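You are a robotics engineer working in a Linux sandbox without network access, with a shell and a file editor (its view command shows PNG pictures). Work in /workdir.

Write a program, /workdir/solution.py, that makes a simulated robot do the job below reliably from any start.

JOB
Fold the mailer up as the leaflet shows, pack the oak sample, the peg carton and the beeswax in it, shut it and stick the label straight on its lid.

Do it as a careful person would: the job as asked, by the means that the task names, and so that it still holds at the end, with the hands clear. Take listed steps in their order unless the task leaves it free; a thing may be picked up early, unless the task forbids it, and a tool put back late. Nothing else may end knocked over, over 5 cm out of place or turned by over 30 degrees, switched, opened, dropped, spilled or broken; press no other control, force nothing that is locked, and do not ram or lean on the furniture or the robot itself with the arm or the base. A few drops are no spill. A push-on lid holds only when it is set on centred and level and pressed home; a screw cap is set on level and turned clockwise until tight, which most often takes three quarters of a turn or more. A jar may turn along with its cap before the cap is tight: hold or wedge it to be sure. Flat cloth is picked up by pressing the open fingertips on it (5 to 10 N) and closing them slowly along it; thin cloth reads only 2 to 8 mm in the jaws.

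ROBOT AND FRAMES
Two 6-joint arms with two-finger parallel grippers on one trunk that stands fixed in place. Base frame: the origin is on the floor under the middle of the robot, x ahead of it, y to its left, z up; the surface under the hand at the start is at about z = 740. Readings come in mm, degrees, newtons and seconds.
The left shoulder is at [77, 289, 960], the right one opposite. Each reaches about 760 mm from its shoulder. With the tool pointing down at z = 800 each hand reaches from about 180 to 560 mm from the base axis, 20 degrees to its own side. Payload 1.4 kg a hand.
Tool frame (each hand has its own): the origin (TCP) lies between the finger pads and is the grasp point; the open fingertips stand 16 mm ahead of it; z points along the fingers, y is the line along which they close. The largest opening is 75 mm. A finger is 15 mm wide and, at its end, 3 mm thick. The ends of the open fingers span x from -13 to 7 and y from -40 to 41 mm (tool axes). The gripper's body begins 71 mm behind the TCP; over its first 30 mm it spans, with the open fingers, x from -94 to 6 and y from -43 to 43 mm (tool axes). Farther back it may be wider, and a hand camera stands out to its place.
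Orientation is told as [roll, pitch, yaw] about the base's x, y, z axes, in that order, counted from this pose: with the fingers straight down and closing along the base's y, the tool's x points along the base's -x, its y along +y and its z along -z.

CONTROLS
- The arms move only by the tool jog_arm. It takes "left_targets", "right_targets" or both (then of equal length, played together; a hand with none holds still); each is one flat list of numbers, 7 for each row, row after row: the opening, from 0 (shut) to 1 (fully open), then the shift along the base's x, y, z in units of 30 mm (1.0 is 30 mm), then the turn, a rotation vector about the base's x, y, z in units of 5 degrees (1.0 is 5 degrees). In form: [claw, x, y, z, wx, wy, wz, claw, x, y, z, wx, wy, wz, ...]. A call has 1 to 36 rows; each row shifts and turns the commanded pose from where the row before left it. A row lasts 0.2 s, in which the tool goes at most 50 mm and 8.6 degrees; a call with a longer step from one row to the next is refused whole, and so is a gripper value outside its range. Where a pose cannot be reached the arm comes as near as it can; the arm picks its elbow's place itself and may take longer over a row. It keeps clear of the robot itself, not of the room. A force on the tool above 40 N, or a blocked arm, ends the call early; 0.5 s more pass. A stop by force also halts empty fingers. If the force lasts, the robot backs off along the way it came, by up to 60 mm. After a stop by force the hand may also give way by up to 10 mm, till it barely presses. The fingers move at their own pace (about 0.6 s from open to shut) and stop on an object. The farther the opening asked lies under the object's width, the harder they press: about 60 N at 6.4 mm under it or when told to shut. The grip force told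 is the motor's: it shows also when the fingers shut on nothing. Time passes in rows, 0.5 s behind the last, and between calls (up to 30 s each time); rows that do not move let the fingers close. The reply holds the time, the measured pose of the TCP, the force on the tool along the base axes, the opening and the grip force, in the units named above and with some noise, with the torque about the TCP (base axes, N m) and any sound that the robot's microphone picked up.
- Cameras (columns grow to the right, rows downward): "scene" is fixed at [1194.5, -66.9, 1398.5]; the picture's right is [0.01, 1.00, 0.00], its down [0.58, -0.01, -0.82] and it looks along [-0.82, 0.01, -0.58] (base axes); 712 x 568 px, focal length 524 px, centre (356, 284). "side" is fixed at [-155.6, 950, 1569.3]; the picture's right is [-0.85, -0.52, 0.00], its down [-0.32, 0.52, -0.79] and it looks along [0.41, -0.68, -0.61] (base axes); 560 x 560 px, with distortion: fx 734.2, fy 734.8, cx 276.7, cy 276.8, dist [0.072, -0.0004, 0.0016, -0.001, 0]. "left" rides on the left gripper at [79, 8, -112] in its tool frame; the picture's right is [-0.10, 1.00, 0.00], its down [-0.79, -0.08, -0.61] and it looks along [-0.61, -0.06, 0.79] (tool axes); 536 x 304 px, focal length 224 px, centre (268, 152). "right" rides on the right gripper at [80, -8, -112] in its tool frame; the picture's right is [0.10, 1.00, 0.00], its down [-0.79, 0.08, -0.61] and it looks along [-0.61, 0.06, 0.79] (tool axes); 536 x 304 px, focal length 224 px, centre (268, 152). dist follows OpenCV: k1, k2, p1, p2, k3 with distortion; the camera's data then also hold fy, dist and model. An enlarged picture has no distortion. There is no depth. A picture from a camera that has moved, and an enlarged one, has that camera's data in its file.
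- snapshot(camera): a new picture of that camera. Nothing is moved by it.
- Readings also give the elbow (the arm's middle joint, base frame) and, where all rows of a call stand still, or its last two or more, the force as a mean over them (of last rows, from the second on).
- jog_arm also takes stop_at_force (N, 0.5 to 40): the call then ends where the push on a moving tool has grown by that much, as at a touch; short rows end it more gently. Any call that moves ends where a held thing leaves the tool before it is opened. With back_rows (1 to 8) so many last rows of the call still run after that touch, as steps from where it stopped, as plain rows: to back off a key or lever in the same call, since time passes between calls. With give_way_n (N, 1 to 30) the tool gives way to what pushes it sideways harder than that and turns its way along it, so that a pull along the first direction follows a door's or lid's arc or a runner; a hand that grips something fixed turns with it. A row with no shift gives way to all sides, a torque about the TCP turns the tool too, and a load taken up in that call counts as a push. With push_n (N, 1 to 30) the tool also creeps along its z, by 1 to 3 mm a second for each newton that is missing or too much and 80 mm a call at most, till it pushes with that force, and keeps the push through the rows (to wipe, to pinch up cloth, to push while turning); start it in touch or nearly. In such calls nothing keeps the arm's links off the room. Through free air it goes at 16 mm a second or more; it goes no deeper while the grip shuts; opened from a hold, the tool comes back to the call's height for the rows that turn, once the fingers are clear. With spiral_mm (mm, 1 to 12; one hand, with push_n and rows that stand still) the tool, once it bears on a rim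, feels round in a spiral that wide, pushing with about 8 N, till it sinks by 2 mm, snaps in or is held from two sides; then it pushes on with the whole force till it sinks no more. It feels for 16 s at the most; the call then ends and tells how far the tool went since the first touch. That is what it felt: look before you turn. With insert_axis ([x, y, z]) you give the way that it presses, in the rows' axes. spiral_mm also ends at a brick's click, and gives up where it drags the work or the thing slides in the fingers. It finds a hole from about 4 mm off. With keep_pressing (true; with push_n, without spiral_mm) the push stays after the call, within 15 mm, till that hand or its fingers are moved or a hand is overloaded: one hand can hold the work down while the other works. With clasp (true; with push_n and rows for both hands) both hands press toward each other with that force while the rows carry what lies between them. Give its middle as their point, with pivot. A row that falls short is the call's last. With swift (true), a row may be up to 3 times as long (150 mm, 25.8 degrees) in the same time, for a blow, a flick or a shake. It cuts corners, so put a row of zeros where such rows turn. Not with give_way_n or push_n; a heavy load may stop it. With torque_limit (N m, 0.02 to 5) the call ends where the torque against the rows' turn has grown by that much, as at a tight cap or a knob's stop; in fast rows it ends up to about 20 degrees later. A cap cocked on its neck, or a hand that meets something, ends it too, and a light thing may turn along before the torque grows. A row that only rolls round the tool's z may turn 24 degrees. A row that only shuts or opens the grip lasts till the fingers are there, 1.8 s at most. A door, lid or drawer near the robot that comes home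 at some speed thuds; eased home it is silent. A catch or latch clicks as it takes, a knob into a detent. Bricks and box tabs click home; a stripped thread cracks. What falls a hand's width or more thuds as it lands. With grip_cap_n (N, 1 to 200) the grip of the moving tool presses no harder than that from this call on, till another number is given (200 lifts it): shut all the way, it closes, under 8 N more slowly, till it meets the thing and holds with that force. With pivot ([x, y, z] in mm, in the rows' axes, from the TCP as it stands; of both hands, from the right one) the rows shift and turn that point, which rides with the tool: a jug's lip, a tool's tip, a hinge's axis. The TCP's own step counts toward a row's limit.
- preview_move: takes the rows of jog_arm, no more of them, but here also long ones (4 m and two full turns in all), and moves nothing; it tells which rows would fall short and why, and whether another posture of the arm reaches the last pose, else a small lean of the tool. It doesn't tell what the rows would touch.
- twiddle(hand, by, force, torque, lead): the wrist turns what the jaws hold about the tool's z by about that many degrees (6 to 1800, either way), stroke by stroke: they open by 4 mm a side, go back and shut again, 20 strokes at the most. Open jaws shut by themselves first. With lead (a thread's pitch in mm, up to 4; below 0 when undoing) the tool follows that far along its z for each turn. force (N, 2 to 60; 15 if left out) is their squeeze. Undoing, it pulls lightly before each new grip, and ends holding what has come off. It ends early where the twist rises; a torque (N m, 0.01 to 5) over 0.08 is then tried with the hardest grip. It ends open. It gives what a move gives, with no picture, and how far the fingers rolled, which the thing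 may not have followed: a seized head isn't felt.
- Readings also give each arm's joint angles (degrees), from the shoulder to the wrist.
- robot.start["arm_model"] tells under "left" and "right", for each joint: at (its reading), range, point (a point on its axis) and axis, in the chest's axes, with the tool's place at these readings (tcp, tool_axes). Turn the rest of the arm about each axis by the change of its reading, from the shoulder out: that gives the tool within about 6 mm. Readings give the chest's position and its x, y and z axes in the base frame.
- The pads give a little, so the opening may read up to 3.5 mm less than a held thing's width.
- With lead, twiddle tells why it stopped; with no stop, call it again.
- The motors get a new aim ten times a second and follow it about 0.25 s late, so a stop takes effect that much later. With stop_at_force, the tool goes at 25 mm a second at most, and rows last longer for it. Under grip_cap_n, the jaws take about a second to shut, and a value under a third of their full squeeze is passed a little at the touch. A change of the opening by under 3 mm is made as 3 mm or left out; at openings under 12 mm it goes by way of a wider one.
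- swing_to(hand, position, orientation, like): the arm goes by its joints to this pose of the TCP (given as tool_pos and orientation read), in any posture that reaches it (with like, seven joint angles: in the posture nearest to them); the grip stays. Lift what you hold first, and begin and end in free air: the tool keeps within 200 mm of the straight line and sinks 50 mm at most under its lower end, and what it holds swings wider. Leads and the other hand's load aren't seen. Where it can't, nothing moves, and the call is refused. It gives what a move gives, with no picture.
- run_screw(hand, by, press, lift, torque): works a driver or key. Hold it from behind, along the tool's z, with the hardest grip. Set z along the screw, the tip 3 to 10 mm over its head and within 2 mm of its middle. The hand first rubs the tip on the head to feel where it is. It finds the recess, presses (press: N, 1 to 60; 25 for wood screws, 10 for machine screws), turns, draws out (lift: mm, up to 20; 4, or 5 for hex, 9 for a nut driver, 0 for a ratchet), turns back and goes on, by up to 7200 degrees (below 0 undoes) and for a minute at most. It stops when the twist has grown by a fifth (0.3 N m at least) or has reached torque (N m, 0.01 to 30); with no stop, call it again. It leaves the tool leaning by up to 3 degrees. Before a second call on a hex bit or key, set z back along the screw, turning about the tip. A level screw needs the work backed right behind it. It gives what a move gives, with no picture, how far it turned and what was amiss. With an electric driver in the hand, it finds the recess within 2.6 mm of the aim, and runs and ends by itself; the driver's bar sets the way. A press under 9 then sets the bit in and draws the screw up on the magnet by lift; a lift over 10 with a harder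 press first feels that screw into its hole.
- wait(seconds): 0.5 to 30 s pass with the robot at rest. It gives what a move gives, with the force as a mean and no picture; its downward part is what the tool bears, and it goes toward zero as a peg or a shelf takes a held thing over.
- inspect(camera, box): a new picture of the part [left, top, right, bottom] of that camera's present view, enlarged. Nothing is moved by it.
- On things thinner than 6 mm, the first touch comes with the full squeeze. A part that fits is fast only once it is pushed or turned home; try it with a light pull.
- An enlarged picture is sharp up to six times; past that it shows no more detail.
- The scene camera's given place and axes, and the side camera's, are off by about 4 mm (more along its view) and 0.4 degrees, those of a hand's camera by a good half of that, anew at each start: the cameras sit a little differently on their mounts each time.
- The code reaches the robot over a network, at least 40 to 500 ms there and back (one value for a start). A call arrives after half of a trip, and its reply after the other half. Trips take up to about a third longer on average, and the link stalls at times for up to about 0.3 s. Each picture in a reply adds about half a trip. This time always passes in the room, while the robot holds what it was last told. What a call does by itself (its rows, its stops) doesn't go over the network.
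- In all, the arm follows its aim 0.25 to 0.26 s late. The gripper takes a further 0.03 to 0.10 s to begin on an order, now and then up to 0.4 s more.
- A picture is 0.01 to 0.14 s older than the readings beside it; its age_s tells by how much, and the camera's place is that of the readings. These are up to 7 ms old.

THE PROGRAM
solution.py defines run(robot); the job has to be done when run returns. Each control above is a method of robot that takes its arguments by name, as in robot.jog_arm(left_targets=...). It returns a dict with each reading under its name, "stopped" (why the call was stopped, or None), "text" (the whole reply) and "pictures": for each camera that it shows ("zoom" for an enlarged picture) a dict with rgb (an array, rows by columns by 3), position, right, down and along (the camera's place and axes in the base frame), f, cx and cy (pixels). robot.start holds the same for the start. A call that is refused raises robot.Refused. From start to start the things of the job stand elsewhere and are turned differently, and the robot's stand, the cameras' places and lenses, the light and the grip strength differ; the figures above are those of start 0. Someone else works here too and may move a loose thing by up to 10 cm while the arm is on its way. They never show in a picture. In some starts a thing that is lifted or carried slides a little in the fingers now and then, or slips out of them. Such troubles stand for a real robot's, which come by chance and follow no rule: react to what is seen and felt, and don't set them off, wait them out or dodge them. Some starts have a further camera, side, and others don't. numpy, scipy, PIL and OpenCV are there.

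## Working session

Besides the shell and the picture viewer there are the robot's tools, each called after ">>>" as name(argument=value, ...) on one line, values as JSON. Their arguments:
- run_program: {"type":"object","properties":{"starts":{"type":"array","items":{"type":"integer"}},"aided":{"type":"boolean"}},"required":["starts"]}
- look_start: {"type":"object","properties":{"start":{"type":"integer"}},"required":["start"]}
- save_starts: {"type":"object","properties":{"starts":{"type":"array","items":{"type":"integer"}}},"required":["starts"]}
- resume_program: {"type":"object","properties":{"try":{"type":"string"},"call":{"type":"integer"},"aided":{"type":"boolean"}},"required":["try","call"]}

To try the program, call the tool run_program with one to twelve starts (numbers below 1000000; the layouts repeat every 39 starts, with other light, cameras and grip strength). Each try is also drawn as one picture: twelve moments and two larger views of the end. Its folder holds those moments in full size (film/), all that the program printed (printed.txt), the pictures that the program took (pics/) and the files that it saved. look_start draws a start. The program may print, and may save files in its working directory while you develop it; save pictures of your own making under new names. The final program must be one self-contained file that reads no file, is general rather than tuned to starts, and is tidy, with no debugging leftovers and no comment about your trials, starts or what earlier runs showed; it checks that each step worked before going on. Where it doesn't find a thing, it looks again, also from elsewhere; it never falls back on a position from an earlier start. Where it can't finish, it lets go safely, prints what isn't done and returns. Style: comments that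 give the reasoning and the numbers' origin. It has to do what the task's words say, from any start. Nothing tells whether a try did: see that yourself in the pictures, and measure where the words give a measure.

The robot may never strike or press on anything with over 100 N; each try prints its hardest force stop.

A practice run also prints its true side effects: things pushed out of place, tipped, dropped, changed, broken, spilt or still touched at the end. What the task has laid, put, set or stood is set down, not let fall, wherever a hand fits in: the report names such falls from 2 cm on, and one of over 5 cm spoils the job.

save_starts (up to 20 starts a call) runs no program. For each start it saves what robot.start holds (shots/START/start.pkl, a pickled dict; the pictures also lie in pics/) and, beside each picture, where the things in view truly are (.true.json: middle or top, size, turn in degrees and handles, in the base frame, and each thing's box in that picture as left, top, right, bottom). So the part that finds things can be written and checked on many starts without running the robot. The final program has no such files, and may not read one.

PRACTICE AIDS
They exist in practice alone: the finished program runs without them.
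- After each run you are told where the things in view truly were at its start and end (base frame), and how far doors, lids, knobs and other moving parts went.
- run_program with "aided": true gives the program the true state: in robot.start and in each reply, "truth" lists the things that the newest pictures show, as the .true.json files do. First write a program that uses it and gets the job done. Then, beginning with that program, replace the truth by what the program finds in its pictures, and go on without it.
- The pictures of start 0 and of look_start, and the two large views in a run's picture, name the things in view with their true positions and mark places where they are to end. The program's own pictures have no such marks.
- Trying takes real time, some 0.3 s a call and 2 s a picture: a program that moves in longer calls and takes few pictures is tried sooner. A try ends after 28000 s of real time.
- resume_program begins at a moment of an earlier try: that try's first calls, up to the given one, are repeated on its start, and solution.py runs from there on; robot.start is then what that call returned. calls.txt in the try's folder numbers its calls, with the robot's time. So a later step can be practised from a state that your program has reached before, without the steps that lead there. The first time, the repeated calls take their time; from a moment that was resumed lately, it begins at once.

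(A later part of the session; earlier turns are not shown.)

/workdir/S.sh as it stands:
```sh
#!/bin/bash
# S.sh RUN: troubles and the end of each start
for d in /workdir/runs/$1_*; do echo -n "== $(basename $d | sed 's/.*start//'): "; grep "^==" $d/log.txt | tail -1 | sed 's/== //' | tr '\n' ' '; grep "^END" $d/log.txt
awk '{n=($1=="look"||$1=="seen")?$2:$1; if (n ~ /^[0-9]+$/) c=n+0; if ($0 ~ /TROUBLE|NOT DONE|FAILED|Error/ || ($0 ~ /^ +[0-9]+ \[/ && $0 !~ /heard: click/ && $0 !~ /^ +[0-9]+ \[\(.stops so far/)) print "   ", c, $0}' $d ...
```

>>> run_program(starts=[95,55,69,79,80,82,88,89,91,92,93,97], aided=true)

```text
start 95: the program ran to its end; ended at 1106 s after 703 calls; force stops 0; side effects: none; picture: runs/069_start95/film.png
truly, at the start (base frame, mm): mailer middle [422.0, 64.0, 741.0], turned -92.0 degrees; oak sample middle [657.0, 313.0, 748.0], turned -9.0 degrees; mailer inside top [426.0, 64.0, 743.0], turned -92.0 degrees; peg carton middle [612.0, 409.0, 748.0], turned 5.0 degrees; beeswax middle [412.0, 384.0, 748.0], turned -107.0 degrees; label middle [576.0, -281.0, 815.0], turned -121.0 degrees; mailer right front ear middle [326.0, -49.0, 741.0], turned to -0.0 degrees (shut 90.0, open 0.0); mailer front wall middle [329.0, 67.0, 741.0], turned to -0.0 degrees (shut 90.0, open 0.0); mailer right outer wall middle [418.0, -64.0, 741.0], turned to -0.0 degrees (shut 90.0, open 0.0); mailer right wall top middle [417.0, -102.0, 741.0], turned to 0.0 degrees (shut 90.0, open 0.0); mailer right inner wall middle [415.0, -139.0, 741.0], turned to 0.0 degrees (shut 90.0, open 0.0); mailer left front ear middle [334.0, 183.0, 741.0], turned to -0.0 degrees (shut 90.0, open 0.0); mailer right back ear middle [510.0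, -55.0, 741.0], turned to 0.0 degrees (shut 90.0, open 0.0); mailer back wall middle [516.0, 61.0, 741.0], turned to -0.0 degrees (shut 90.0, open 0.0); mailer left outer wall middle [426.0, 192.0, 741.0], turned to -0.0 degrees (shut 90.0, open 0.0); mailer left wall top middle [428.0, 230.0, 741.0], turned to 0.0 degrees (shut 90.0, open 0.0)
truly, at the end (base frame, mm): label middle [384.0, -20.0, 810.0], turned -83.0 degrees; mailer right wall top middle [397.0, -92.0, 810.0], turned to 93.1 degrees (shut 90.0, open 0.0); mailer left wall top middle [378.0, 88.0, 810.0], turned to 92.8 degrees (shut 90.0, open 0.0); mailer right outer wall middle [398.0, -95.0, 776.0], turned to 89.6 degrees (shut 90.0, open 0.0); mailer left outer wall middle [378.0, 91.0, 776.0], turned to 89.6 degrees (shut 90.0, open 0.0); mailer right inner wall middle [397.0, -88.0, 776.0], turned to 86.3 degrees (shut 90.0, open 0.0); mailer right lid wing middle [397.0, -82.0, 783.0], turned to 92.4 degrees (shut 90.0, open 0.0); mailer left inner wall middle [378.0, 84.0, 776.0], turned to 86.5 degrees (shut 90.0, open 0.0); mailer left lid wing middle [380.0, 78.0, 783.0], turned to 92.6 degrees (shut 90.0, open 0.0); mailer lid middle [388.0, -2.0, 808.0], turned to 91.1 degrees (shut 90.0, open 0.0); mailer front wall middle [329.0, -8.0, 776.0], turned to 89.3 degrees (shut 90.0, open 0.0); mailer back wall middle [446.0, 4.0, 776.0], turned to 91.1 degrees (shut 90.0, open 0.0); label feeder middle [605.0, -298.0, 777.0], turned -121.0 degrees
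truly, parts that move: mailer right front ear turns from 90 (shut) to 0 (open) degrees: -0 at the start, -0 to 172 on the way, 89.5 at the end; mailer front wall turns from 90 (shut) to 0 (open) degrees: -0 at the start, -2.1 to 92.3 on the way, 89.3 at the end; mailer right outer wall turns from 90 (shut) to 0 (open) degrees: -0 at the start, -4.2 to 90.4 on the way, 89.6 at the end; mailer right wall top turns from 90 (shut) to 0 (open) degrees: 0 at the start, -1.2 to 98.2 on the way, 93.1 at the end; mailer right inner wall turns from 90 (shut) to 0 (open) degrees: 0 at the start, -0.8 to 103.2 on the way, 86.3 at the end; mailer left front ear turns from 90 (shut) to 0 (open) degrees: -0 at the start, -0 to 172 on the way, 89.5 at the end; mailer right back ear turns from 90 (shut) to 0 (open) degrees: 0 at the start, 0 to 172 on the way, 89.5 at the end; mailer back wall turns from 90 (shut) to 0 (open) degrees: -0 at the start, -0.2 to 92.3 on the way, 91.1 at the end

start 55: the program ran to its end; ended at 965 s after 634 calls; force stops 0; side effects: none; picture: runs/069_start55/film.png
truly, at the start (base frame, mm): mailer middle [424.0, -99.0, 741.0], turned -89.0 degrees; oak sample middle [545.0, 312.0, 748.0], turned -171.0 degrees; mailer inside top [428.0, -99.0, 743.0], turned -89.0 degrees; peg carton middle [301.0, 313.0, 748.0], turned -142.0 degrees; beeswax middle [489.0, 189.0, 748.0], turned -122.0 degrees; label middle [284.0, -401.0, 815.0], turned -88.0 degrees; mailer front wall middle [331.0, -101.0, 741.0], turned to 0.0 degrees (shut 90.0, open 0.0); mailer left front ear middle [330.0, 16.0, 741.0], turned to -0.0 degrees (shut 90.0, open 0.0); mailer right front ear middle [335.0, -217.0, 741.0], turned to -0.0 degrees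 (shut 90.0, open 0.0); mailer left outer wall middle [422.0, 29.0, 741.0], turned to -0.0 degrees (shut 90.0, open 0.0); mailer right outer wall middle [427.0, -227.0, 741.0], turned to -0.0 degrees (shut 90.0, open 0.0); mailer left wall top middle [421.0, 67.0, 741.0], turned to 0.0 degrees (shut 90.0, open 0.0); mailer right wall top middle [428.0, -264.0, 741.0], turned to 0.0 degrees (shut 90.0, open 0.0); mailer back wall middle [518.0, -97.0, 741.0], turned to -0.0 degrees (shut 90.0, open 0.0); mailer left inner wall middle [420.0, 104.0, 741.0], turned to 0.0 degrees (shut 90.0, open 0.0); mailer left back ear middle [514.0, 20.0, 741.0], turned to 0.0 degrees (shut 90.0, open 0.0)
truly, at the end (base frame, mm): label middle [382.0, -21.0, 810.0], turned -93.0 degrees; mailer right wall top middle [386.0, -90.0, 811.0], turned to 85.8 degrees (shut 90.0, open 0.0); mailer left wall top middle [394.0, 90.0, 811.0], turned to 82.3 degrees (shut 90.0, open 0.0); mailer right outer wall middle [386.0, -93.0, 776.0], turned to 89.6 degrees (shut 90.0, open 0.0); mailer left outer wall middle [394.0, 94.0, 776.0], turned to 89.7 degrees (shut 90.0, open 0.0); mailer right inner wall middle [386.0, -86.0, 777.0], turned to 93.6 degrees (shut 90.0, open 0.0); mailer left inner wall middle [394.0, 87.0, 777.0], turned to 97.0 degrees (shut 90.0, open 0.0); mailer left lid wing middle [395.0, 81.0, 783.0], turned to 93.4 degrees (shut 90.0, open 0.0); mailer lid middle [390.0, 0.0, 808.0], turned to 91.2 degrees (shut 90.0, open 0.0); label feeder middle [317.0, -399.0, 777.0], turned -88.0 degrees; mailer front wall middle [331.0, 3.0, 776.0], turned to 89.3 degrees (shut 90.0, open 0.0); mailer back wall middle [448.0, -2.0, 776.0], turned to 91.1 degrees (shut 90.0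, open 0.0); mailer leaflet middle [741.0, 242.0, 873.0], turned -88.0 degrees
truly, parts that move: mailer front wall turns from 90 (shut) to 0 (open) degrees: 0 at the start, -1.7 to 92.3 on the way, 89.3 at the end; mailer left front ear turns from 90 (shut) to 0 (open) degrees: -0 at the start, -0 to 172 on the way, 89.5 at the end; mailer right front ear turns from 90 (shut) to 0 (open) degrees: -0 at the start, -0 to 172 on the way, 89.5 at the end; mailer left outer wall turns from 90 (shut) to 0 (open) degrees: -0 at the start, -4.1 to 90.4 on the way, 89.7 at the end; mailer right outer wall turns from 90 (shut) to 0 (open) degrees: -0 at the start, -4.4 to 90.4 on the way, 89.6 at the end; mailer left wall top turns from 90 (shut) to 0 (open) degrees: 0 at the start, -1 to 97.9 on the way, 82.3 at the end; mailer right wall top turns from 90 (shut) to 0 (open) degrees: 0 at the start, -1 to 98.1 on the way, 85.8 at the end; mailer back wall turns from 90 (shut) to 0 (open) degrees: -0 at the start, -0.1 to 92.3 on the way, 91.1 at the end

start 69: the program ran to its end; ended at 1182 s after 687 calls; force stops 0; side effects: none; picture: runs/069_start69/film.png
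truly, at the start (base frame, mm): mailer middle [274.0, 74.0, 741.0], turned -98.0 degrees; oak sample middle [531.0, 344.0, 748.0], turned 32.0 degrees; mailer inside top [278.0, 74.0, 743.0], turned -98.0 degrees; peg carton middle [364.0, 389.0, 748.0], turned 76.0 degrees; beeswax middle [230.0, 462.0, 748.0], turned -140.0 degrees; label middle [418.0, -251.0, 815.0], turned -119.0 degrees; mailer right outer wall middle [256.0, -52.0, 741.0], turned to -0.0 degrees (shut 90.0, open 0.0); mailer right back ear middle [349.0, -54.0, 741.0], turned to 0.0 degrees (shut 90.0, open 0.0); mailer right wall top middle [251.0, -90.0, 741.0], turned to 0.0 degrees (shut 90.0, open 0.0); mailer back wall middle [367.0, 61.0, 741.0], turned to -0.0 degrees (shut 90.0, open 0.0); mailer right front ear middle [166.0, -28.0, 741.0], turned to -0.0 degrees (shut 90.0, open 0.0); mailer front wall middle [182.0, 88.0, 741.0], turned to 0.0 degrees (shut 90.0, open 0.0); mailer right inner wall middle [245.0, -127.0, 741.0], turned to 0.0 degrees (shut 90.0, open 0.0); mailer left inner wall middle [303.0, 275.0, 741.0], turned to 0.0 degrees (shut 90.0, open 0.0); mailer left wall top middle [298.0, 239.0, 741.0], turned to 0.0 degrees (shut 90.0, open 0.0); mailer right lid wing middle [443.0, -59.0, 741.0], turned to 0.0 degrees (shut 90.0, open 0.0)
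truly, at the end (base frame, mm): mailer middle [393.0, 3.0, 741.0], turned -92.0 degrees; label middle [395.0, -25.0, 810.0], turned -92.0 degrees; label feeder middle [447.0, -267.0, 777.0], turned -119.0 degrees; mailer right wall top middle [390.0, -87.0, 811.0], turned to 80.0 degrees (shut 90.0, open 0.0); mailer left wall top middle [397.0, 93.0, 810.0], turned to 93.0 degrees (shut 90.0, open 0.0); mailer left outer wall middle [397.0, 97.0, 776.0], turned to 89.6 degrees (shut 90.0, open 0.0); mailer right outer wall middle [390.0, -90.0, 776.0], turned to 89.7 degrees (shut 90.0, open 0.0); mailer right inner wall middle [390.0, -83.0, 778.0], turned to 99.3 degrees (shut 90.0, open 0.0); mailer left inner wall middle [397.0, 90.0, 776.0], turned to 86.4 degrees (shut 90.0, open 0.0); mailer left lid wing middle [398.0, 83.0, 783.0], turned to 94.6 degrees (shut 90.0, open 0.0); mailer lid middle [394.0, 3.0, 808.0], turned to 91.1 degrees (shut 90.0, open 0.0); mailer front wall middle [334.0, 6.0, 776.0], turned to 89.3 degrees (shut 90.0, open 0.0); mailer back wall middle [452.0, 1.0, 776.0], turned to 91.1 degrees (shut 90.0, open 0.0); mailer leaflet middle [709.0, 415.0, 873.0], turned -90.0 degrees
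truly, parts that move: mailer right outer wall turns from 90 (shut) to 0 (open) degrees: -0 at the start, -4.3 to 90.4 on the way, 89.7 at the end; mailer right back ear turns from 90 (shut) to 0 (open) degrees: 0 at the start, 0 to 172 on the way, 89.5 at the end; mailer right wall top turns from 90 (shut) to 0 (open) degrees: 0 at the start, -0.7 to 98.1 on the way, 80 at the end; mailer back wall turns from 90 (shut) to 0 (open) degrees: -0 at the start, -0.1 to 92.3 on the way, 91.1 at the end; mailer right front ear turns from 90 (shut) to 0 (open) degrees: -0 at the start, -0 to 172 on the way, 89.5 at the end; mailer front wall turns from 90 (shut) to 0 (open) degrees: 0 at the start, -1.3 to 92.3 on the way, 89.3 at the end; mailer right inner wall turns from 90 (shut) to 0 (open) degrees: 0 at the start, -0.4 to 102.6 on the way, 99.3 at the end; mailer left inner wall turns from 90 (shut) to 0 (open) degrees: 0 at the start, -0.8 to 105.2 on the way, 86.4 at the end

start 79: the program ran to its end; ended at 1021 s after 657 calls; force stops 0; side effects: none; picture: runs/069_start79/film.png
truly, at the start (base frame, mm): mailer middle [437.0, 38.0, 741.0], turned -90.0 degrees; oak sample middle [615.0, 257.0, 748.0], turned -134.0 degrees; mailer inside top [441.0, 38.0, 743.0], turned -90.0 degrees; peg carton middle [537.0, 432.0, 748.0], turned 128.0 degrees; beeswax middle [336.0, 284.0, 748.0], turned 161.0 degrees; label middle [360.0, -294.0, 815.0], turned -118.0 degrees; mailer right front ear middle [344.0, -78.0, 741.0], turned to -0.0 degrees (shut 90.0, open 0.0); mailer right outer wall middle [436.0, -90.0, 741.0], turned to -0.0 degrees (shut 90.0, open 0.0); mailer front wall middle [344.0, 39.0, 741.0], turned to 0.0 degrees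 (shut 90.0, open 0.0); mailer left front ear middle [346.0, 155.0, 741.0], turned to -0.0 degrees (shut 90.0, open 0.0); mailer right wall top middle [436.0, -128.0, 741.0], turned to 0.0 degrees (shut 90.0, open 0.0); mailer right inner wall middle [436.0, -165.0, 741.0], turned to 0.0 degrees (shut 90.0, open 0.0); mailer left inner wall middle [439.0, 241.0, 741.0], turned to 0.0 degrees (shut 90.0, open 0.0); mailer left wall top middle [438.0, 204.0, 741.0], turned to 0.0 degrees (shut 90.0, open 0.0); mailer left outer wall middle [438.0, 166.0, 741.0], turned to -0.0 degrees (shut 90.0, open 0.0); mailer right back ear middle [529.0, -79.0, 741.0], turned to 0.0 degrees (shut 90.0, open 0.0)
truly, at the end (base frame, mm): label middle [390.0, -23.0, 810.0], turned -93.0 degrees; mailer right wall top middle [389.0, -88.0, 810.0], turned to 93.1 degrees (shut 90.0, open 0.0); mailer left wall top middle [396.0, 92.0, 811.0], turned to 87.0 degrees (shut 90.0, open 0.0); label feeder middle [389.0, -310.0, 777.0], turned -118.0 degrees; mailer right outer wall middle [389.0, -92.0, 776.0], turned to 89.6 degrees (shut 90.0, open 0.0); mailer left outer wall middle [396.0, 95.0, 776.0], turned to 89.6 degrees (shut 90.0, open 0.0); mailer left inner wall middle [396.0, 88.0, 777.0], turned to 92.4 degrees (shut 90.0, open 0.0); mailer right inner wall middle [389.0, -84.0, 776.0], turned to 86.3 degrees (shut 90.0, open 0.0); mailer right lid wing middle [390.0, -79.0, 783.0], turned to 93.0 degrees (shut 90.0, open 0.0); mailer lid middle [393.0, 2.0, 808.0], turned to 91.2 degrees (shut 90.0, open 0.0); mailer front wall middle [333.0, 4.0, 776.0], turned to 89.3 degrees (shut 90.0, open 0.0); mailer back wall middle [451.0, 0.0, 776.0], turned to 91.1 degrees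 (shut 90.0, open 0.0); mailer leaflet middle [804.0, 366.0, 873.0], turned -89.0 degrees
truly, parts that move: mailer right front ear turns from 90 (shut) to 0 (open) degrees: -0 at the start, -0 to 172 on the way, 89.5 at the end; mailer right outer wall turns from 90 (shut) to 0 (open) degrees: -0 at the start, -4.7 to 90.4 on the way, 89.6 at the end; mailer front wall turns from 90 (shut) to 0 (open) degrees: 0 at the start, -1.3 to 92.3 on the way, 89.3 at the end; mailer left front ear turns from 90 (shut) to 0 (open) degrees: -0 at the start, -0 to 172 on the way, 89.5 at the end; mailer right wall top turns from 90 (shut) to 0 (open) degrees: 0 at the start, -1.1 to 98.3 on the way, 93.1 at the end; mailer right inner wall turns from 90 (shut) to 0 (open) degrees: 0 at the start, -0.8 to 105.6 on the way, 86.3 at the end; mailer left inner wall turns from 90 (shut) to 0 (open) degrees: 0 at the start, -0.4 to 106.1 on the way, 92.4 at the end; mailer left wall top turns from 90 (shut) to 0 (open) degrees: 0 at the start, -0.7 to 98.2 on the way, 87 at the end

start 80: the program ran to its end; ended at 1247 s after 663 calls; force stops 0; side effects: none; picture: runs/069_start80/film.png
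truly, at the start (base frame, mm): mailer middle [402.0, -41.0, 741.0], turned -139.0 degrees; oak sample middle [377.0, 330.0, 748.0], turned 68.0 degrees; mailer inside top [405.0, -44.0, 743.0], turned -139.0 degrees; peg carton middle [558.0, 217.0, 748.0], turned -108.0 degrees; beeswax middle [327.0, 172.0, 748.0], turned -91.0 degrees; label middle [471.0, -411.0, 815.0], turned -67.0 degrees; mailer right outer wall middle [306.0, -125.0, 741.0], turned to -0.0 degrees (shut 90.0, open 0.0); mailer right wall top middle [278.0, -150.0, 741.0], turned to -0.0 degrees (shut 90.0, open 0.0); mailer right inner wall middle [250.0, -175.0, 741.0], turned to -0.0 degrees (shut 90.0, open 0.0); mailer right back ear middle [376.0, -187.0, 741.0], turned to 0.0 degrees (shut 90.0, open 0.0); mailer right front ear middle [254.0, -49.0, 741.0], turned to -0.0 degrees (shut 90.0, open 0.0); mailer front wall middle [340.0, 29.0, 741.0], turned to 0.0 degrees (shut 90.0, open 0.0); mailer left front ear middle [428.0, 106.0, 741.0], turned to -0.0 degrees (shut 90.0, open 0.0); mailer back wall middle [464.0, -111.0, 741.0], turned to -0.0 degrees (shut 90.0, open 0.0); mailer right lid wing middle [444.0, -251.0, 741.0], turned to 0.0 degrees (shut 90.0, open 0.0); mailer lid middle [525.0, -180.0, 741.0], turned to -0.0 degrees (shut 90.0, open 0.0)
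truly, at the end (base frame, mm): label middle [393.0, -47.0, 810.0], turned -86.0 degrees; mailer right wall top middle [399.0, -116.0, 810.0], turned to 92.5 degrees (shut 90.0, open 0.0); mailer left wall top middle [386.0, 63.0, 811.0], turned to 86.2 degrees (shut 90.0, open 0.0); mailer right outer wall middle [399.0, -120.0, 776.0], turned to 89.6 degrees (shut 90.0, open 0.0); mailer left outer wall middle [386.0, 67.0, 776.0], turned to 89.6 degrees (shut 90.0, open 0.0); mailer right inner wall middle [399.0, -113.0, 776.0], turned to 86.9 degrees (shut 90.0, open 0.0); mailer right lid wing middle [399.0, -106.0, 783.0], turned to 94.4 degrees (shut 90.0, open 0.0); mailer left inner wall middle [386.0, 60.0, 777.0], turned to 93.2 degrees (shut 90.0, open 0.0); mailer lid middle [393.0, -26.0, 808.0], turned to 91.1 degrees (shut 90.0, open 0.0); label feeder middle [502.0, -399.0, 777.0], turned -67.0 degrees; mailer front wall middle [333.0, -31.0, 776.0], turned to 89.3 degrees (shut 90.0, open 0.0); mailer back wall middle [451.0, -22.0, 776.0], turned to 91.1 degrees (shut 90.0, open 0.0); mailer leaflet middle [801.0, 259.0, 873.0], turned -90.0 degrees
truly, parts that move: mailer right outer wall turns from 90 (shut) to 0 (open) degrees: -0 at the start, -1.8 to 90.4 on the way, 89.6 at the end; mailer right wall top turns from 90 (shut) to 0 (open) degrees: -0 at the start, -0.2 to 97.9 on the way, 92.5 at the end; mailer right inner wall turns from 90 (shut) to 0 (open) degrees: -0 at the start, -0.1 to 105.5 on the way, 86.9 at the end; mailer right back ear turns from 90 (shut) to 0 (open) degrees: 0 at the start, 0 to 172 on the way, 89.8 at the end; mailer right front ear turns from 90 (shut) to 0 (open) degrees: -0 at the start, -0 to 172 on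 the way, 89.8 at the end; mailer front wall turns from 90 (shut) to 0 (open) degrees: 0 at the start, -1.1 to 92.3 on the way, 89.3 at the end; mailer left front ear turns from 90 (shut) to 0 (open) degrees: -0 at the start, -0 to 172 on the way, 89.5 at the end; mailer back wall turns from 90 (shut) to 0 (open) degrees: -0 at the start, -0.1 to 92.3 on the way, 91.1 at the end

start 82: the program ran to its end; ended at 1203 s after 685 calls; force stops 0; side effects: none; picture: runs/069_start82/film.png
truly, at the start (base frame, mm): mailer middle [412.0, -100.0, 741.0], turned -81.0 degrees; oak sample middle [504.0, 176.0, 748.0], turned -1.0 degrees; mailer inside top [416.0, -99.0, 743.0], turned -81.0 degrees; peg carton middle [463.0, 306.0, 748.0], turned -84.0 degrees; beeswax middle [292.0, 222.0, 748.0], turned -53.0 degrees; label middle [318.0, -481.0, 815.0], turned -75.0 degrees; mailer front wall middle [320.0, -113.0, 741.0], turned to 0.0 degrees (shut 90.0, open 0.0); mailer right front ear middle [338.0, -228.0, 741.0], turned to -0.0 degrees (shut 90.0, open 0.0); mailer left front ear middle [304.0, 2.0, 741.0], turned to -0.0 degrees (shut 90.0, open 0.0); mailer left inner wall middle [382.0, 101.0, 741.0], turned to 0.0 degrees (shut 90.0, open 0.0); mailer left wall top middle [387.0, 64.0, 741.0], turned to 0.0 degrees (shut 90.0, open 0.0); mailer right outer wall middle [431.0, -226.0, 741.0], turned to -0.0 degrees (shut 90.0, open 0.0); mailer left outer wall middle [393.0, 27.0, 741.0], turned to -0.0 degrees (shut 90.0, open 0.0); mailer right wall top middle [437.0, -264.0, 741.0], turned to 0.0 degrees (shut 90.0, open 0.0); mailer back wall middle [505.0, -86.0, 741.0], turned to -0.0 degrees (shut 90.0, open 0.0);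 mailer right inner wall middle [442.0, -301.0, 741.0], turned to 0.0 degrees (shut 90.0, open 0.0)
truly, at the end (base frame, mm): label middle [404.0, -22.0, 810.0], turned 98.0 degrees; mailer right wall top middle [418.0, -89.0, 811.0], turned to 81.5 degrees (shut 90.0, open 0.0); mailer left wall top middle [394.0, 90.0, 811.0], turned to 88.5 degrees (shut 90.0, open 0.0); mailer right outer wall middle [419.0, -92.0, 776.0], turned to 89.7 degrees (shut 90.0, open 0.0); mailer left outer wall middle [394.0, 94.0, 776.0], turned to 89.6 degrees (shut 90.0, open 0.0); mailer right inner wall middle [418.0, -85.0, 778.0], turned to 97.9 degrees (shut 90.0, open 0.0); mailer left inner wall middle [395.0, 86.0, 777.0], turned to 90.9 degrees (shut 90.0, open 0.0); mailer left lid wing middle [397.0, 81.0, 783.0], turned to 93.1 degrees (shut 90.0, open 0.0); mailer lid middle [407.0, 1.0, 808.0], turned to 91.5 degrees (shut 90.0, open 0.0); mailer front wall middle [348.0, -7.0, 776.0], turned to 89.4 degrees (shut 90.0, open 0.0); label feeder middle [350.0, -472.0, 777.0], turned -75.0 degrees; mailer leaflet middle [733.0, 238.0, 873.0], turned -91.0 degrees
truly, parts that move: mailer front wall turns from 90 (shut) to 0 (open) degrees: 0 at the start, -1.1 to 92.3 on the way, 89.4 at the end; mailer right front ear turns from 90 (shut) to 0 (open) degrees: -0 at the start, -0 to 172 on the way, 89.6 at the end; mailer left front ear turns from 90 (shut) to 0 (open) degrees: -0 at the start, -0 to 172 on the way, 89.5 at the end; mailer left inner wall turns from 90 (shut) to 0 (open) degrees: 0 at the start, -0.8 to 101.8 on the way, 90.9 at the end; mailer left wall top turns from 90 (shut) to 0 (open) degrees: 0 at the start, -1.2 to 98 on the way, 88.5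 at the end; mailer right outer wall turns from 90 (shut) to 0 (open) degrees: -0 at the start, -3.2 to 90.4 on the way, 89.7 at the end; mailer left outer wall turns from 90 (shut) to 0 (open) degrees: -0 at the start, -5.2 to 90.4 on the way, 89.6 at the end; mailer right wall top turns from 90 (shut) to 0 (open) degrees: 0 at the start, -0.7 to 98.1 on the way, 81.5 at the end

start 88: the program ran to its end; ended at 1194 s after 662 calls; force stops 0; side effects: none; picture: runs/069_start88/film.png
truly, at the start (base frame, mm): mailer middle [374.0, -68.0, 741.0], turned -106.0 degrees; oak sample middle [582.0, 151.0, 748.0], turned -108.0 degrees; mailer inside top [378.0, -69.0, 743.0], turned -106.0 degrees; peg carton middle [432.0, 296.0, 748.0], turned -166.0 degrees; beeswax middle [310.0, 185.0, 748.0], turned 161.0 degrees; label middle [481.0, -500.0, 815.0], turned -68.0 degrees; mailer right front ear middle [254.0, -154.0, 741.0], turned to -0.0 degrees (shut 90.0, open 0.0); mailer right outer wall middle [339.0, -191.0, 741.0], turned to -0.0 degrees (shut 90.0, open 0.0); mailer front wall middle [285.0, -42.0, 741.0], turned to 0.0 degrees (shut 90.0, open 0.0); mailer right wall top middle [329.0, -227.0, 741.0], turned to 0.0 degrees (shut 90.0, open 0.0); mailer left front ear middle [318.0, 70.0, 741.0], turned to -0.0 degrees (shut 90.0, open 0.0); mailer right inner wall middle [319.0, -263.0, 741.0], turned to 0.0 degrees (shut 90.0, open 0.0); mailer right back ear middle [431.0, -205.0, 741.0], turned to 0.0 degrees (shut 90.0, open 0.0); mailer back wall middle [465.0, -93.0, 741.0], turned to -0.0 degrees (shut 90.0, open 0.0); mailer left outer wall middle [410.0, 56.0, 741.0], turned to -0.0 degrees (shut 90.0,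 open 0.0); mailer left wall top middle [420.0, 92.0, 741.0], turned to 0.0 degrees (shut 90.0, open 0.0)
truly, at the end (base frame, mm): label middle [392.0, -16.0, 811.0], turned 90.0 degrees; mailer left wall top middle [391.0, 95.0, 810.0], turned to 92.1 degrees (shut 90.0, open 0.0); mailer right wall top middle [390.0, -86.0, 810.0], turned to 90.6 degrees (shut 90.0, open 0.0); mailer left outer wall middle [391.0, 98.0, 776.0], turned to 89.6 degrees (shut 90.0, open 0.0); mailer left inner wall middle [391.0, 91.0, 776.0], turned to 87.3 degrees (shut 90.0, open 0.0); mailer right outer wall middle [390.0, -89.0, 776.0], turned to 89.6 degrees (shut 90.0, open 0.0); mailer left lid wing middle [392.0, 85.0, 783.0], turned to 94.2 degrees (shut 90.0, open 0.0); mailer right inner wall middle [390.0, -82.0, 776.0], turned to 88.8 degrees (shut 90.0, open 0.0); mailer right lid wing middle [391.0, -75.0, 783.0], turned to 94.7 degrees (shut 90.0, open 0.0); mailer lid middle [391.0, 5.0, 809.0], turned to 90.8 degrees (shut 90.0, open 0.0); mailer front wall middle [331.0, 5.0, 776.0], turned to 89.4 degrees (shut 90.0, open 0.0); mailer back wall middle [449.0, 4.0, 776.0], turned to 90.8 degrees (shut 90.0, open 0.0); label feeder middle [511.0, -487.0, 777.0], turned -68.0 degrees; mailer leaflet middle [778.0, 200.0, 873.0], turned -90.0 degrees
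truly, parts that move: mailer right front ear turns from 90 (shut) to 0 (open) degrees: -0 at the start, -0 to 172 on the way, 89.5 at the end; mailer right outer wall turns from 90 (shut) to 0 (open) degrees: -0 at the start, -4.1 to 90.4 on the way, 89.6 at the end; mailer front wall turns from 90 (shut) to 0 (open) degrees: 0 at the start, -1.1 to 92.3 on the way, 89.4 at the end; mailer right wall top turns from 90 (shut) to 0 (open) degrees: 0 at the start, -1 to 98.4 on the way, 90.6 at the end; mailer left front ear turns from 90 (shut) to 0 (open) degrees: -0 at the start, -0 to 172 on the way, 89.5 at the end; mailer right inner wall turns from 90 (shut) to 0 (open) degrees: 0 at the start, -0.6 to 105.5 on the way, 88.8 at the end; mailer right back ear turns from 90 (shut) to 0 (open) degrees: 0 at the start, 0 to 172 on the way, 89.5 at the end; mailer back wall turns from 90 (shut) to 0 (open) degrees: -0 at the start, -0.3 to 92.3 on the way, 90.8 at the end

start 89: the program ran to its end; ended at 1398 s after 784 calls; force stops 0; side effects: none; picture: runs/069_start89/film.png
truly, at the start (base frame, mm): mailer middle [263.0, 101.0, 741.0], turned -96.0 degrees; oak sample middle [515.0, 300.0, 748.0], turned -84.0 degrees; mailer inside top [267.0, 100.0, 743.0], turned -96.0 degrees; peg carton middle [315.0, 410.0, 748.0], turned 17.0 degrees; beeswax middle [427.0, 307.0, 748.0], turned -133.0 degrees; label middle [419.0, -313.0, 815.0], turned -119.0 degrees; mailer left inner wall middle [284.0, 303.0, 741.0], turned to 0.0 degrees (shut 90.0, open 0.0); mailer right outer wall middle [249.0, -26.0, 741.0], turned to -0.0 degrees (shut 90.0, open 0.0); mailer left wall top middle [280.0, 266.0, 741.0], turned to 0.0 degrees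 (shut 90.0, open 0.0); mailer right wall top middle [245.0, -64.0, 741.0], turned to 0.0 degrees (shut 90.0, open 0.0); mailer left outer wall middle [276.0, 228.0, 741.0], turned to -0.0 degrees (shut 90.0, open 0.0); mailer right back ear middle [342.0, -24.0, 741.0], turned to 0.0 degrees (shut 90.0, open 0.0); mailer right inner wall middle [241.0, -101.0, 741.0], turned to 0.0 degrees (shut 90.0, open 0.0); mailer left front ear middle [183.0, 226.0, 741.0], turned to -0.0 degrees (shut 90.0, open 0.0); mailer right front ear middle [159.0, -5.0, 741.0], turned to -0.0 degrees (shut 90.0, open 0.0); mailer left back ear middle [366.0, 207.0, 741.0], turned to 0.0 degrees (shut 90.0, open 0.0)
truly, at the end (base frame, mm): mailer middle [386.0, 6.0, 741.0], turned -93.0 degrees; label middle [385.0, -16.0, 810.0], turned -94.0 degrees; mailer right wall top middle [381.0, -84.0, 810.0], turned to 93.7 degrees (shut 90.0, open 0.0); mailer left wall top middle [390.0, 97.0, 810.0], turned to 92.9 degrees (shut 90.0, open 0.0); mailer right outer wall middle [381.0, -87.0, 776.0], turned to 89.6 degrees (shut 90.0, open 0.0); mailer left outer wall middle [390.0, 100.0, 776.0], turned to 89.6 degrees (shut 90.0, open 0.0); mailer right inner wall middle [382.0, -80.0, 776.0], turned to 85.7 degrees (shut 90.0, open 0.0); mailer right lid wing middle [383.0, -74.0, 783.0], turned to 93.5 degrees (shut 90.0, open 0.0); mailer left inner wall middle [390.0, 93.0, 776.0], turned to 86.5 degrees (shut 90.0, open 0.0); mailer left lid wing middle [391.0, 86.0, 783.0], turned to 94.9 degrees (shut 90.0, open 0.0); label feeder middle [448.0, -329.0, 777.0], turned -119.0 degrees; mailer lid middle [386.0, 6.0, 808.0], turned to 91.1 degrees (shut 90.0, open 0.0); mailer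 front wall middle [326.0, 9.0, 776.0], turned to 89.3 degrees (shut 90.0, open 0.0); mailer back wall middle [444.0, 4.0, 776.0], turned to 91.1 degrees (shut 90.0, open 0.0); mailer leaflet middle [692.0, 306.0, 873.0], turned -84.0 degrees
truly, parts that move: mailer left inner wall turns from 90 (shut) to 0 (open) degrees: 0 at the start, -1.2 to 106.1 on the way, 86.5 at the end; mailer right outer wall turns from 90 (shut) to 0 (open) degrees: -0 at the start, -4.8 to 90.4 on the way, 89.6 at the end; mailer left wall top turns from 90 (shut) to 0 (open) degrees: 0 at the start, -1.4 to 97.5 on the way, 92.9 at the end; mailer right wall top turns from 90 (shut) to 0 (open) degrees: 0 at the start, -1 to 97.8 on the way, 93.7 at the end; mailer left outer wall turns from 90 (shut) to 0 (open) degrees: -0 at the start, -5.6 to 90.4 on the way, 89.6 at the end; mailer right back ear turns from 90 (shut) to 0 (open) degrees: 0 at the start, 0 to 172 on the way, 91 at the end; mailer right inner wall turns from 90 (shut) to 0 (open) degrees: 0 at the start, -0.6 to 102.8 on the way, 85.7 at the end; mailer left front ear turns from 90 (shut) to 0 (open) degrees: -0 at the start, -0 to 172 on the way, 89.5 at the end

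start 91: the program ran to its end; ended at 71 s after 51 calls; force stops 0; side effects: none; picture: runs/069_start91/film.png
truly, at the start (base frame, mm): mailer middle [428.0, -89.0, 741.0], turned -120.0 degrees; oak sample middle [493.0, 318.0, 748.0], turned 53.0 degrees; mailer inside top [432.0, -91.0, 743.0], turned -120.0 degrees; peg carton middle [447.0, 157.0, 748.0], turned -123.0 degrees; beeswax middle [322.0, 268.0, 748.0], turned 103.0 degrees; label middle [386.0, -508.0, 815.0], turned -81.0 degrees; label feeder middle [418.0, -503.0, 777.0], turned -81.0 degrees; mailer left front ear middle [407.0, 58.0, 741.0], turned to -0.0 degrees (shut 90.0, open 0.0); mailer front wall middle [348.0, -42.0, 741.0], turned to 0.0 degrees (shut 90.0, open 0.0); mailer left outer wall middle [492.0, 22.0, 741.0], turned to -0.0 degrees (shut 90.0, open 0.0); mailer left wall top middle [512.0, 54.0, 741.0], turned to 0.0 degrees (shut 90.0, open 0.0); mailer left inner wall middle [530.0, 87.0, 741.0], turned to 0.0 degrees (shut 90.0, open 0.0); mailer right inner wall middle [326.0, -265.0, 741.0], turned to 0.0 degrees (shut 90.0, open 0.0); mailer right front ear middle [290.0, -143.0, 741.0], turned to -0.0 degrees (shut 90.0, open 0.0); mailer right wall top middle [345.0, -232.0, 741.0], turned to 0.0 degrees (shut 90.0, open 0.0); mailer left back ear middle [566.0, -35.0, 741.0], turned to 0.0 degrees (shut 90.0, open 0.0)
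truly, at the end (base frame, mm): mailer middle [428.0, -89.0, 741.0], turned -120.0 degrees; oak sample middle [493.0, 318.0, 748.0], turned 53.0 degrees; mailer inside top [432.0, -91.0, 743.0], turned -120.0 degrees; peg carton middle [447.0, 157.0, 748.0], turned -123.0 degrees; beeswax middle [322.0, 268.0, 748.0], turned 103.0 degrees; label middle [386.0, -508.0, 815.0], turned -81.0 degrees; mailer right front ear middle [290.0, -143.0, 741.0], turned to -0.0 degrees (shut 90.0, open 0.0); mailer right outer wall middle [364.0, -200.0, 741.0], turned to -0.0 degrees (shut 90.0, open 0.0); mailer right wall top middle [345.0, -232.0, 741.0], turned to 0.0 degrees (shut 90.0, open 0.0); mailer right inner wall middle [326.0, -265.0, 741.0], turned to 0.0 degrees (shut 90.0, open 0.0); mailer front wall middle [348.0, -42.0, 741.0], turned to 0.0 degrees (shut 90.0, open 0.0); mailer left front ear middle [407.0, 58.0, 741.0], turned to -0.0 degrees (shut 90.0, open 0.0); mailer right back ear middle [449.0, -236.0, 741.0], turned to 0.0 degrees (shut 90.0, open 0.0); mailer back wall middle [509.0, -136.0, 741.0], turned to -0.0 degrees (shut 90.0, open 0.0); mailer left wall top middle [512.0, 54.0, 741.0], turned to 0.0 degrees (shut 90.0, open 0.0); mailer left outer wall middle [492.0, 22.0, 741.0], turned to -0.0 degrees (shut 90.0, open 0.0)
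truly, parts that move: mailer left front ear turns from 90 (shut) to 0 (open) degrees: -0 at the start, -0 to -0 on the way, -0 at the end; mailer front wall turns from 90 (shut) to 0 (open) degrees: 0 at the start, 0 to 0 on the way, 0 at the end; mailer left outer wall turns from 90 (shut) to 0 (open) degrees: -0 at the start, -0 to -0 on the way, -0 at the end; mailer left wall top turns from 90 (shut) to 0 (open) degrees: 0 at the start, 0 to 0 on the way, 0 at the end; mailer left inner wall turns from 90 (shut) to 0 (open) degrees: 0 at the start, 0 to 0 on the way, 0 at the end; mailer right inner wall turns from 90 (shut) to 0 (open) degrees: 0 at the start, 0 to 0 on the way, 0 at the end; mailer right front ear turns from 90 (shut) to 0 (open) degrees: -0 at the start, -0 to -0 on the way, -0 at the end; mailer right wall top turns from 90 (shut) to 0 (open) degrees: 0 at the start, 0 to 0 on the way, 0 at the end

start 92: the program ran to its end; ended at 1104 s after 668 calls; force stops 0; side effects: none; picture: runs/069_start92/film.png
truly, at the start (base frame, mm): mailer middle [433.0, 96.0, 741.0], turned -151.0 degrees; oak sample middle [646.0, 362.0, 748.0], turned 124.0 degrees; mailer inside top [435.0, 92.0, 743.0], turned -151.0 degrees; peg carton middle [445.0, 480.0, 748.0], turned 18.0 degrees; beeswax middle [354.0, 279.0, 748.0], turned 148.0 degrees; label middle [488.0, -312.0, 815.0], turned -98.0 degrees; mailer right inner wall middle [256.0, -3.0, 741.0], turned to -0.0 degrees (shut 90.0, open 0.0); mailer right wall top middle [288.0, 15.0, 741.0], turned to -0.0 degrees (shut 90.0, open 0.0); mailer right outer wall middle [321.0, 34.0, 741.0], turned to -0.0 degrees (shut 90.0, open 0.0); mailer right back ear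 middle [376.0, -41.0, 741.0], turned to 0.0 degrees (shut 90.0, open 0.0); mailer right lid wing middle [429.0, -119.0, 741.0], turned to 0.0 degrees (shut 90.0, open 0.0); mailer right front ear middle [287.0, 120.0, 741.0], turned to -0.0 degrees (shut 90.0, open 0.0); mailer front wall middle [388.0, 177.0, 741.0], turned to 0.0 degrees (shut 90.0, open 0.0); mailer back wall middle [479.0, 14.0, 741.0], turned to -0.0 degrees (shut 90.0, open 0.0); mailer lid middle [523.0, -66.0, 741.0], turned to -0.0 degrees (shut 90.0, open 0.0); mailer left front ear middle [491.0, 233.0, 741.0], turned to -0.0 degrees (shut 90.0, open 0.0)
truly, at the end (base frame, mm): mailer middle [390.0, 4.0, 741.0], turned -92.0 degrees; label middle [390.0, -17.0, 810.0], turned -92.0 degrees; mailer left wall top middle [394.0, 94.0, 810.0], turned to 93.5 degrees (shut 90.0, open 0.0); mailer right wall top middle [386.0, -86.0, 811.0], turned to 84.1 degrees (shut 90.0, open 0.0); mailer left outer wall middle [394.0, 98.0, 776.0], turned to 89.6 degrees (shut 90.0, open 0.0); mailer right outer wall middle [386.0, -89.0, 776.0], turned to 89.6 degrees (shut 90.0, open 0.0); mailer left inner wall middle [393.0, 90.0, 776.0], turned to 85.9 degrees (shut 90.0, open 0.0); mailer right inner wall middle [387.0, -82.0, 777.0], turned to 95.3 degrees (shut 90.0, open 0.0); mailer left lid wing middle [394.0, 84.0, 783.0], turned to 94.0 degrees (shut 90.0, open 0.0); label feeder middle [521.0, -317.0, 777.0], turned -98.0 degrees; mailer lid middle [390.0, 4.0, 808.0], turned to 91.1 degrees (shut 90.0, open 0.0); mailer front wall middle [331.0, 6.0, 776.0], turned to 89.3 degrees (shut 90.0, open 0.0); mailer back wall middle [448.0, 2.0, 776.0], turned to 91.1 degrees (shut 90.0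, open 0.0); mailer leaflet middle [811.0, 359.0, 873.0], turned -90.0 degrees
truly, parts that move: mailer right inner wall turns from 90 (shut) to 0 (open) degrees: -0 at the start, -0 to 104.9 on the way, 95.3 at the end; mailer right wall top turns from 90 (shut) to 0 (open) degrees: -0 at the start, -0.3 to 98.2 on the way, 84.1 at the end; mailer right outer wall turns from 90 (shut) to 0 (open) degrees: -0 at the start, -3.3 to 90.4 on the way, 89.6 at the end; mailer right back ear turns from 90 (shut) to 0 (open) degrees: 0 at the start, 0 to 172 on the way, 90.1 at the end; mailer right lid wing turns from 90 (shut) to 0 (open) degrees: 0 at the start, -0.1 to 172 on the way, 93.3 at the end; mailer right front ear turns from 90 (shut) to 0 (open) degrees: -0 at the start, -0 to 172 on the way, 89.5 at the end; mailer front wall turns from 90 (shut) to 0 (open) degrees: 0 at the start, -1 to 92.3 on the way, 89.3 at the end; mailer back wall turns from 90 (shut) to 0 (open) degrees: -0 at the start, -0.2 to 92.3 on the way, 91.1 at the end

start 93: the program ran to its end; ended at 967 s after 623 calls; force stops 0; side effects: none; picture: runs/069_start93/film.png
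truly, at the start (base frame, mm): mailer middle [338.0, -95.0, 741.0], turned -109.0 degrees; oak sample middle [497.0, 258.0, 748.0], turned -14.0 degrees; mailer inside top [342.0, -97.0, 743.0], turned -109.0 degrees; peg carton middle [363.0, 281.0, 748.0], turned 0.0 degrees; beeswax middle [386.0, 187.0, 748.0], turned -5.0 degrees; label middle [460.0, -405.0, 815.0], turned -112.0 degrees; mailer left front ear middle [289.0, 45.0, 741.0], turned to -0.0 degrees (shut 90.0, open 0.0); mailer front wall middle [250.0, -65.0, 741.0], turned to 0.0 degrees (shut 90.0, open 0.0); mailer left wall top middle [392.0, 61.0, 741.0], turned to 0.0 degrees (shut 90.0, open 0.0); mailer left inner wall middle [404.0, 97.0, 741.0], turned to 0.0 degrees (shut 90.0, open 0.0); mailer left outer wall middle [380.0, 26.0, 741.0], turned to -0.0 degrees (shut 90.0, open 0.0); mailer right outer wall middle [296.0, -216.0, 741.0], turned to -0.0 degrees (shut 90.0, open 0.0); mailer back wall middle [427.0, -126.0, 741.0], turned to -0.0 degrees (shut 90.0, open 0.0); mailer right front ear middle [213.0, -175.0, 741.0], turned to -0.0 degrees (shut 90.0, open 0.0); mailer right back ear middle [387.0, -235.0, 741.0], turned to 0.0 degrees (shut 90.0, open 0.0); mailer right wall top middle [284.0, -252.0, 741.0], turned to 0.0 degrees (shut 90.0, open 0.0)
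truly, at the end (base frame, mm): mailer middle [387.0, 1.0, 741.0], turned -92.0 degrees; label middle [388.0, -21.0, 810.0], turned -92.0 degrees; mailer right wall top middle [384.0, -89.0, 811.0], turned to 80.0 degrees (shut 90.0, open 0.0); mailer left wall top middle [390.0, 91.0, 811.0], turned to 85.5 degrees (shut 90.0, open 0.0); mailer right outer wall middle [384.0, -92.0, 776.0], turned to 89.7 degrees (shut 90.0, open 0.0); mailer left outer wall middle [390.0, 95.0, 776.0], turned to 89.6 degrees (shut 90.0, open 0.0); mailer right inner wall middle [385.0, -85.0, 778.0], turned to 99.3 degrees (shut 90.0, open 0.0); mailer left inner wall middle [390.0, 87.0, 777.0], turned to 93.9 degrees (shut 90.0, open 0.0); mailer left lid wing middle [391.0, 81.0, 783.0], turned to 93.8 degrees (shut 90.0, open 0.0); mailer lid middle [388.0, 1.0, 808.0], turned to 91.2 degrees (shut 90.0, open 0.0); mailer front wall middle [328.0, 3.0, 776.0], turned to 89.3 degrees (shut 90.0, open 0.0); mailer back wall middle [446.0, -1.0, 776.0], turned to 91.1 degrees (shut 90.0, open 0.0); label feeder middle [490.0, -417.0, 777.0], turned -112.0 degrees; mailer leaflet middle [752.0, 258.0, 873.0], turned -90.0 degrees
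truly, parts that move: mailer left front ear turns from 90 (shut) to 0 (open) degrees: -0 at the start, -0 to 172 on the way, 89.5 at the end; mailer front wall turns from 90 (shut) to 0 (open) degrees: 0 at the start, -1 to 92.3 on the way, 89.3 at the end; mailer left wall top turns from 90 (shut) to 0 (open) degrees: 0 at the start, -0.8 to 97.6 on the way, 85.5 at the end; mailer left inner wall turns from 90 (shut) to 0 (open) degrees: 0 at the start, -0.5 to 108.3 on the way, 93.9 at the end; mailer left outer wall turns from 90 (shut) to 0 (open) degrees: -0 at the start, -3.8 to 90.4 on the way, 89.6 at the end; mailer right outer wall turns from 90 (shut) to 0 (open) degrees: -0 at the start, -3.6 to 90.4 on the way, 89.7 at the end; mailer back wall turns from 90 (shut) to 0 (open) degrees: -0 at the start, -0.2 to 92.3 on the way, 91.1 at the end; mailer right front ear turns from 90 (shut) to 0 (open) degrees: -0 at the start, -0 to 172 on the way, 89.5 at the end

start 97: the program ran to its end; ended at 1248 s after 620 calls; force stops 0; side effects: none; picture: runs/069_start97/film.png
truly, at the start (base frame, mm): mailer middle [357.0, 22.0, 741.0], turned -91.0 degrees; oak sample middle [588.0, 232.0, 748.0], turned -49.0 degrees; mailer inside top [361.0, 22.0, 743.0], turned -91.0 degrees; peg carton middle [557.0, 414.0, 748.0], turned -111.0 degrees; beeswax middle [407.0, 340.0, 748.0], turned -162.0 degrees; label middle [553.0, -295.0, 815.0], turned -82.0 degrees; mailer front wall middle [263.0, 23.0, 741.0], turned to -0.0 degrees (shut 90.0, open 0.0); mailer right front ear middle [263.0, -93.0, 741.0], turned to -0.0 degrees (shut 90.0, open 0.0); mailer left inner wall middle [359.0, 225.0, 741.0], turned to 0.0 degrees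 (shut 90.0, open 0.0); mailer left wall top middle [358.0, 188.0, 741.0], turned to 0.0 degrees (shut 90.0, open 0.0); mailer left outer wall middle [358.0, 150.0, 741.0], turned to -0.0 degrees (shut 90.0, open 0.0); mailer right outer wall middle [355.0, -106.0, 741.0], turned to -0.0 degrees (shut 90.0, open 0.0); mailer left front ear middle [266.0, 139.0, 741.0], turned to -0.0 degrees (shut 90.0, open 0.0); mailer right wall top middle [355.0, -144.0, 741.0], turned to 0.0 degrees (shut 90.0, open 0.0); mailer left back ear middle [450.0, 137.0, 741.0], turned to 0.0 degrees (shut 90.0, open 0.0); mailer right inner wall middle [354.0, -181.0, 741.0], turned to 0.0 degrees (shut 90.0, open 0.0)
truly, at the end (base frame, mm): label middle [385.0, -57.0, 810.0], turned -95.0 degrees; mailer right wall top middle [383.0, -126.0, 811.0], turned to 87.8 degrees (shut 90.0, open 0.0); mailer left wall top middle [399.0, 53.0, 810.0], turned to 93.0 degrees (shut 90.0, open 0.0); mailer right outer wall middle [383.0, -130.0, 776.0], turned to 89.6 degrees (shut 90.0, open 0.0); mailer left outer wall middle [400.0, 57.0, 776.0], turned to 89.6 degrees (shut 90.0, open 0.0); mailer right inner wall middle [384.0, -122.0, 777.0], turned to 91.6 degrees (shut 90.0, open 0.0); mailer left inner wall middle [399.0, 50.0, 776.0], turned to 86.4 degrees (shut 90.0, open 0.0); mailer left lid wing middle [399.0, 43.0, 783.0], turned to 95.6 degrees (shut 90.0, open 0.0); mailer lid middle [392.0, -36.0, 808.0], turned to 91.2 degrees (shut 90.0, open 0.0); mailer front wall middle [332.0, -31.0, 776.0], turned to 89.3 degrees (shut 90.0, open 0.0); label feeder middle [586.0, -291.0, 777.0], turned -82.0 degrees; mailer leaflet middle [786.0, 281.0, 873.0], turned -93.0 degrees
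truly, parts that move: mailer front wall turns from 90 (shut) to 0 (open) degrees: -0 at the start, -1.5 to 92.3 on the way, 89.3 at the end; mailer right front ear turns from 90 (shut) to 0 (open) degrees: -0 at the start, -0 to 172 on the way, 90.9 at the end; mailer left inner wall turns from 90 (shut) to 0 (open) degrees: 0 at the start, -1 to 102.2 on the way, 86.4 at the end; mailer left wall top turns from 90 (shut) to 0 (open) degrees: 0 at the start, -1.3 to 98 on the way, 93 at the end; mailer left outer wall turns from 90 (shut) to 0 (open) degrees: -0 at the start, -5.1 to 90.4 on the way, 89.6 at the end; mailer right outer wall turns from 90 (shut) to 0 (open) degrees: -0 at the start, -2.9 to 90.4 on the way, 89.6 at the end; mailer left front ear turns from 90 (shut) to 0 (open) degrees: -0 at the start, -0 to 172 on the way, 89.5 at the end; mailer right wall top turns from 90 (shut) to 0 (open) degrees: 0 at the start, -0.6 to 98.1 on the way, 87.8 at the end
```

```bash
cd /workdir && rm -rf bak/src_069 && cp -r src bak/src_069 && ./S.sh 069 170 6; cat runs/069_start91/log.txt | sed -E 's/ +/ /g' | cut -c1-170 | tail -30
```

```text
== 55: stick the label done at call 634 t=965 END 634 965.4 cpu 31 wall 1811 MB 221
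== 69: stick the label done at call 687 t=1182 END 687 1181.6 cpu 37 wall 2117 MB 275
== 79: stick the label done at call 657 t=1020 END 657 1020.5 cpu 32 wall 1909 MB 235
== 80: stick the label done at call 663 t=1247 END 663 1246.8 cpu 34 wall 2298 MB 311
== 82: stick the label done at call 685 t=1203 END 685 1202.8 cpu 36 wall 2236 MB 310
== 88: stick the label done at call 662 t=1194 END 662 1194.2 cpu 34 wall 2128 MB 283
== 89: stick the label done at call 784 t=1397 END 784 1397.3 cpu 42 wall 2329 MB 259
 527 527 ['stopped in row 6 (left hand): the held thing left the tool; the commanded pose is now the measured one', ('stopped in row 6 (left hand)', 'the held thing left 
 527 TROUBLE pack stopped in row 6 (left hand): the held thing left the tool; the commanded pose is now the measured one
 591 591 ['stopped in row 6 (left hand): the held thing left the tool; the commanded pose is now the measured one', ('stopped in row 6 (left hand)', 'the held thing left 
 591 TROUBLE pack stopped in row 6 (left hand): the held thing left the tool; the commanded pose is now the measured one
== 91: END 51 69.9 cpu 5 wall 91 MB 275
 51 FAILED look round the label was not found
== 92: stick the label done at call 668 t=1104 END 668 1104.3 cpu 35 wall 1987 MB 296
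== 93: stick the label done at call 623 t=967 END 623 967.0 cpu 32 wall 1828 MB 221
 556 556 ['stopped in row 2 (left hand): the held thing left the tool; the commanded pose is now the measured one', ('stopped in row 2 (left hand)', 'the held thing left 
== 95: stick the label done at call 703 t=1106 END 703 1105.6 cpu 37 wall 1976 MB 251
 455 TROUBLE pack the oak sample is not in the jaws
 502 TROUBLE pack the peg carton is not in the jaws
== 97: stick the label done at call 620 t=1248 END 620 1247.5 cpu 31 wall 2191 MB 276
blank 0.8830786
 seen 26 beeswax 0.87 322+271j 0 err -0.1 3.3 0.0 z=748 tilt=0
 seen 26 peg carton 0.75 446+162j 57 err -1.3 5.1 -0.1 z=748 tilt=0
 seen 26 oak sample 0.61 494+320j 52 err 1.2 2.0 -0.6 z=748 tilt=0
 seen 26 label 0.38 901+444j -0 err 514.8 952.0 81.0 z=815 tilt=0
 seen 39 label 0.42 694+203j 54 err 307.5 710.9 -45.4 z=815 tilt=0
 seen 51 label 0.35 901+444j -0 err 514.8 952.0 80.8 z=815 tilt=0
FAILED look round the label was not found
END 51 69.9 cpu 5 wall 91 MB 275
```

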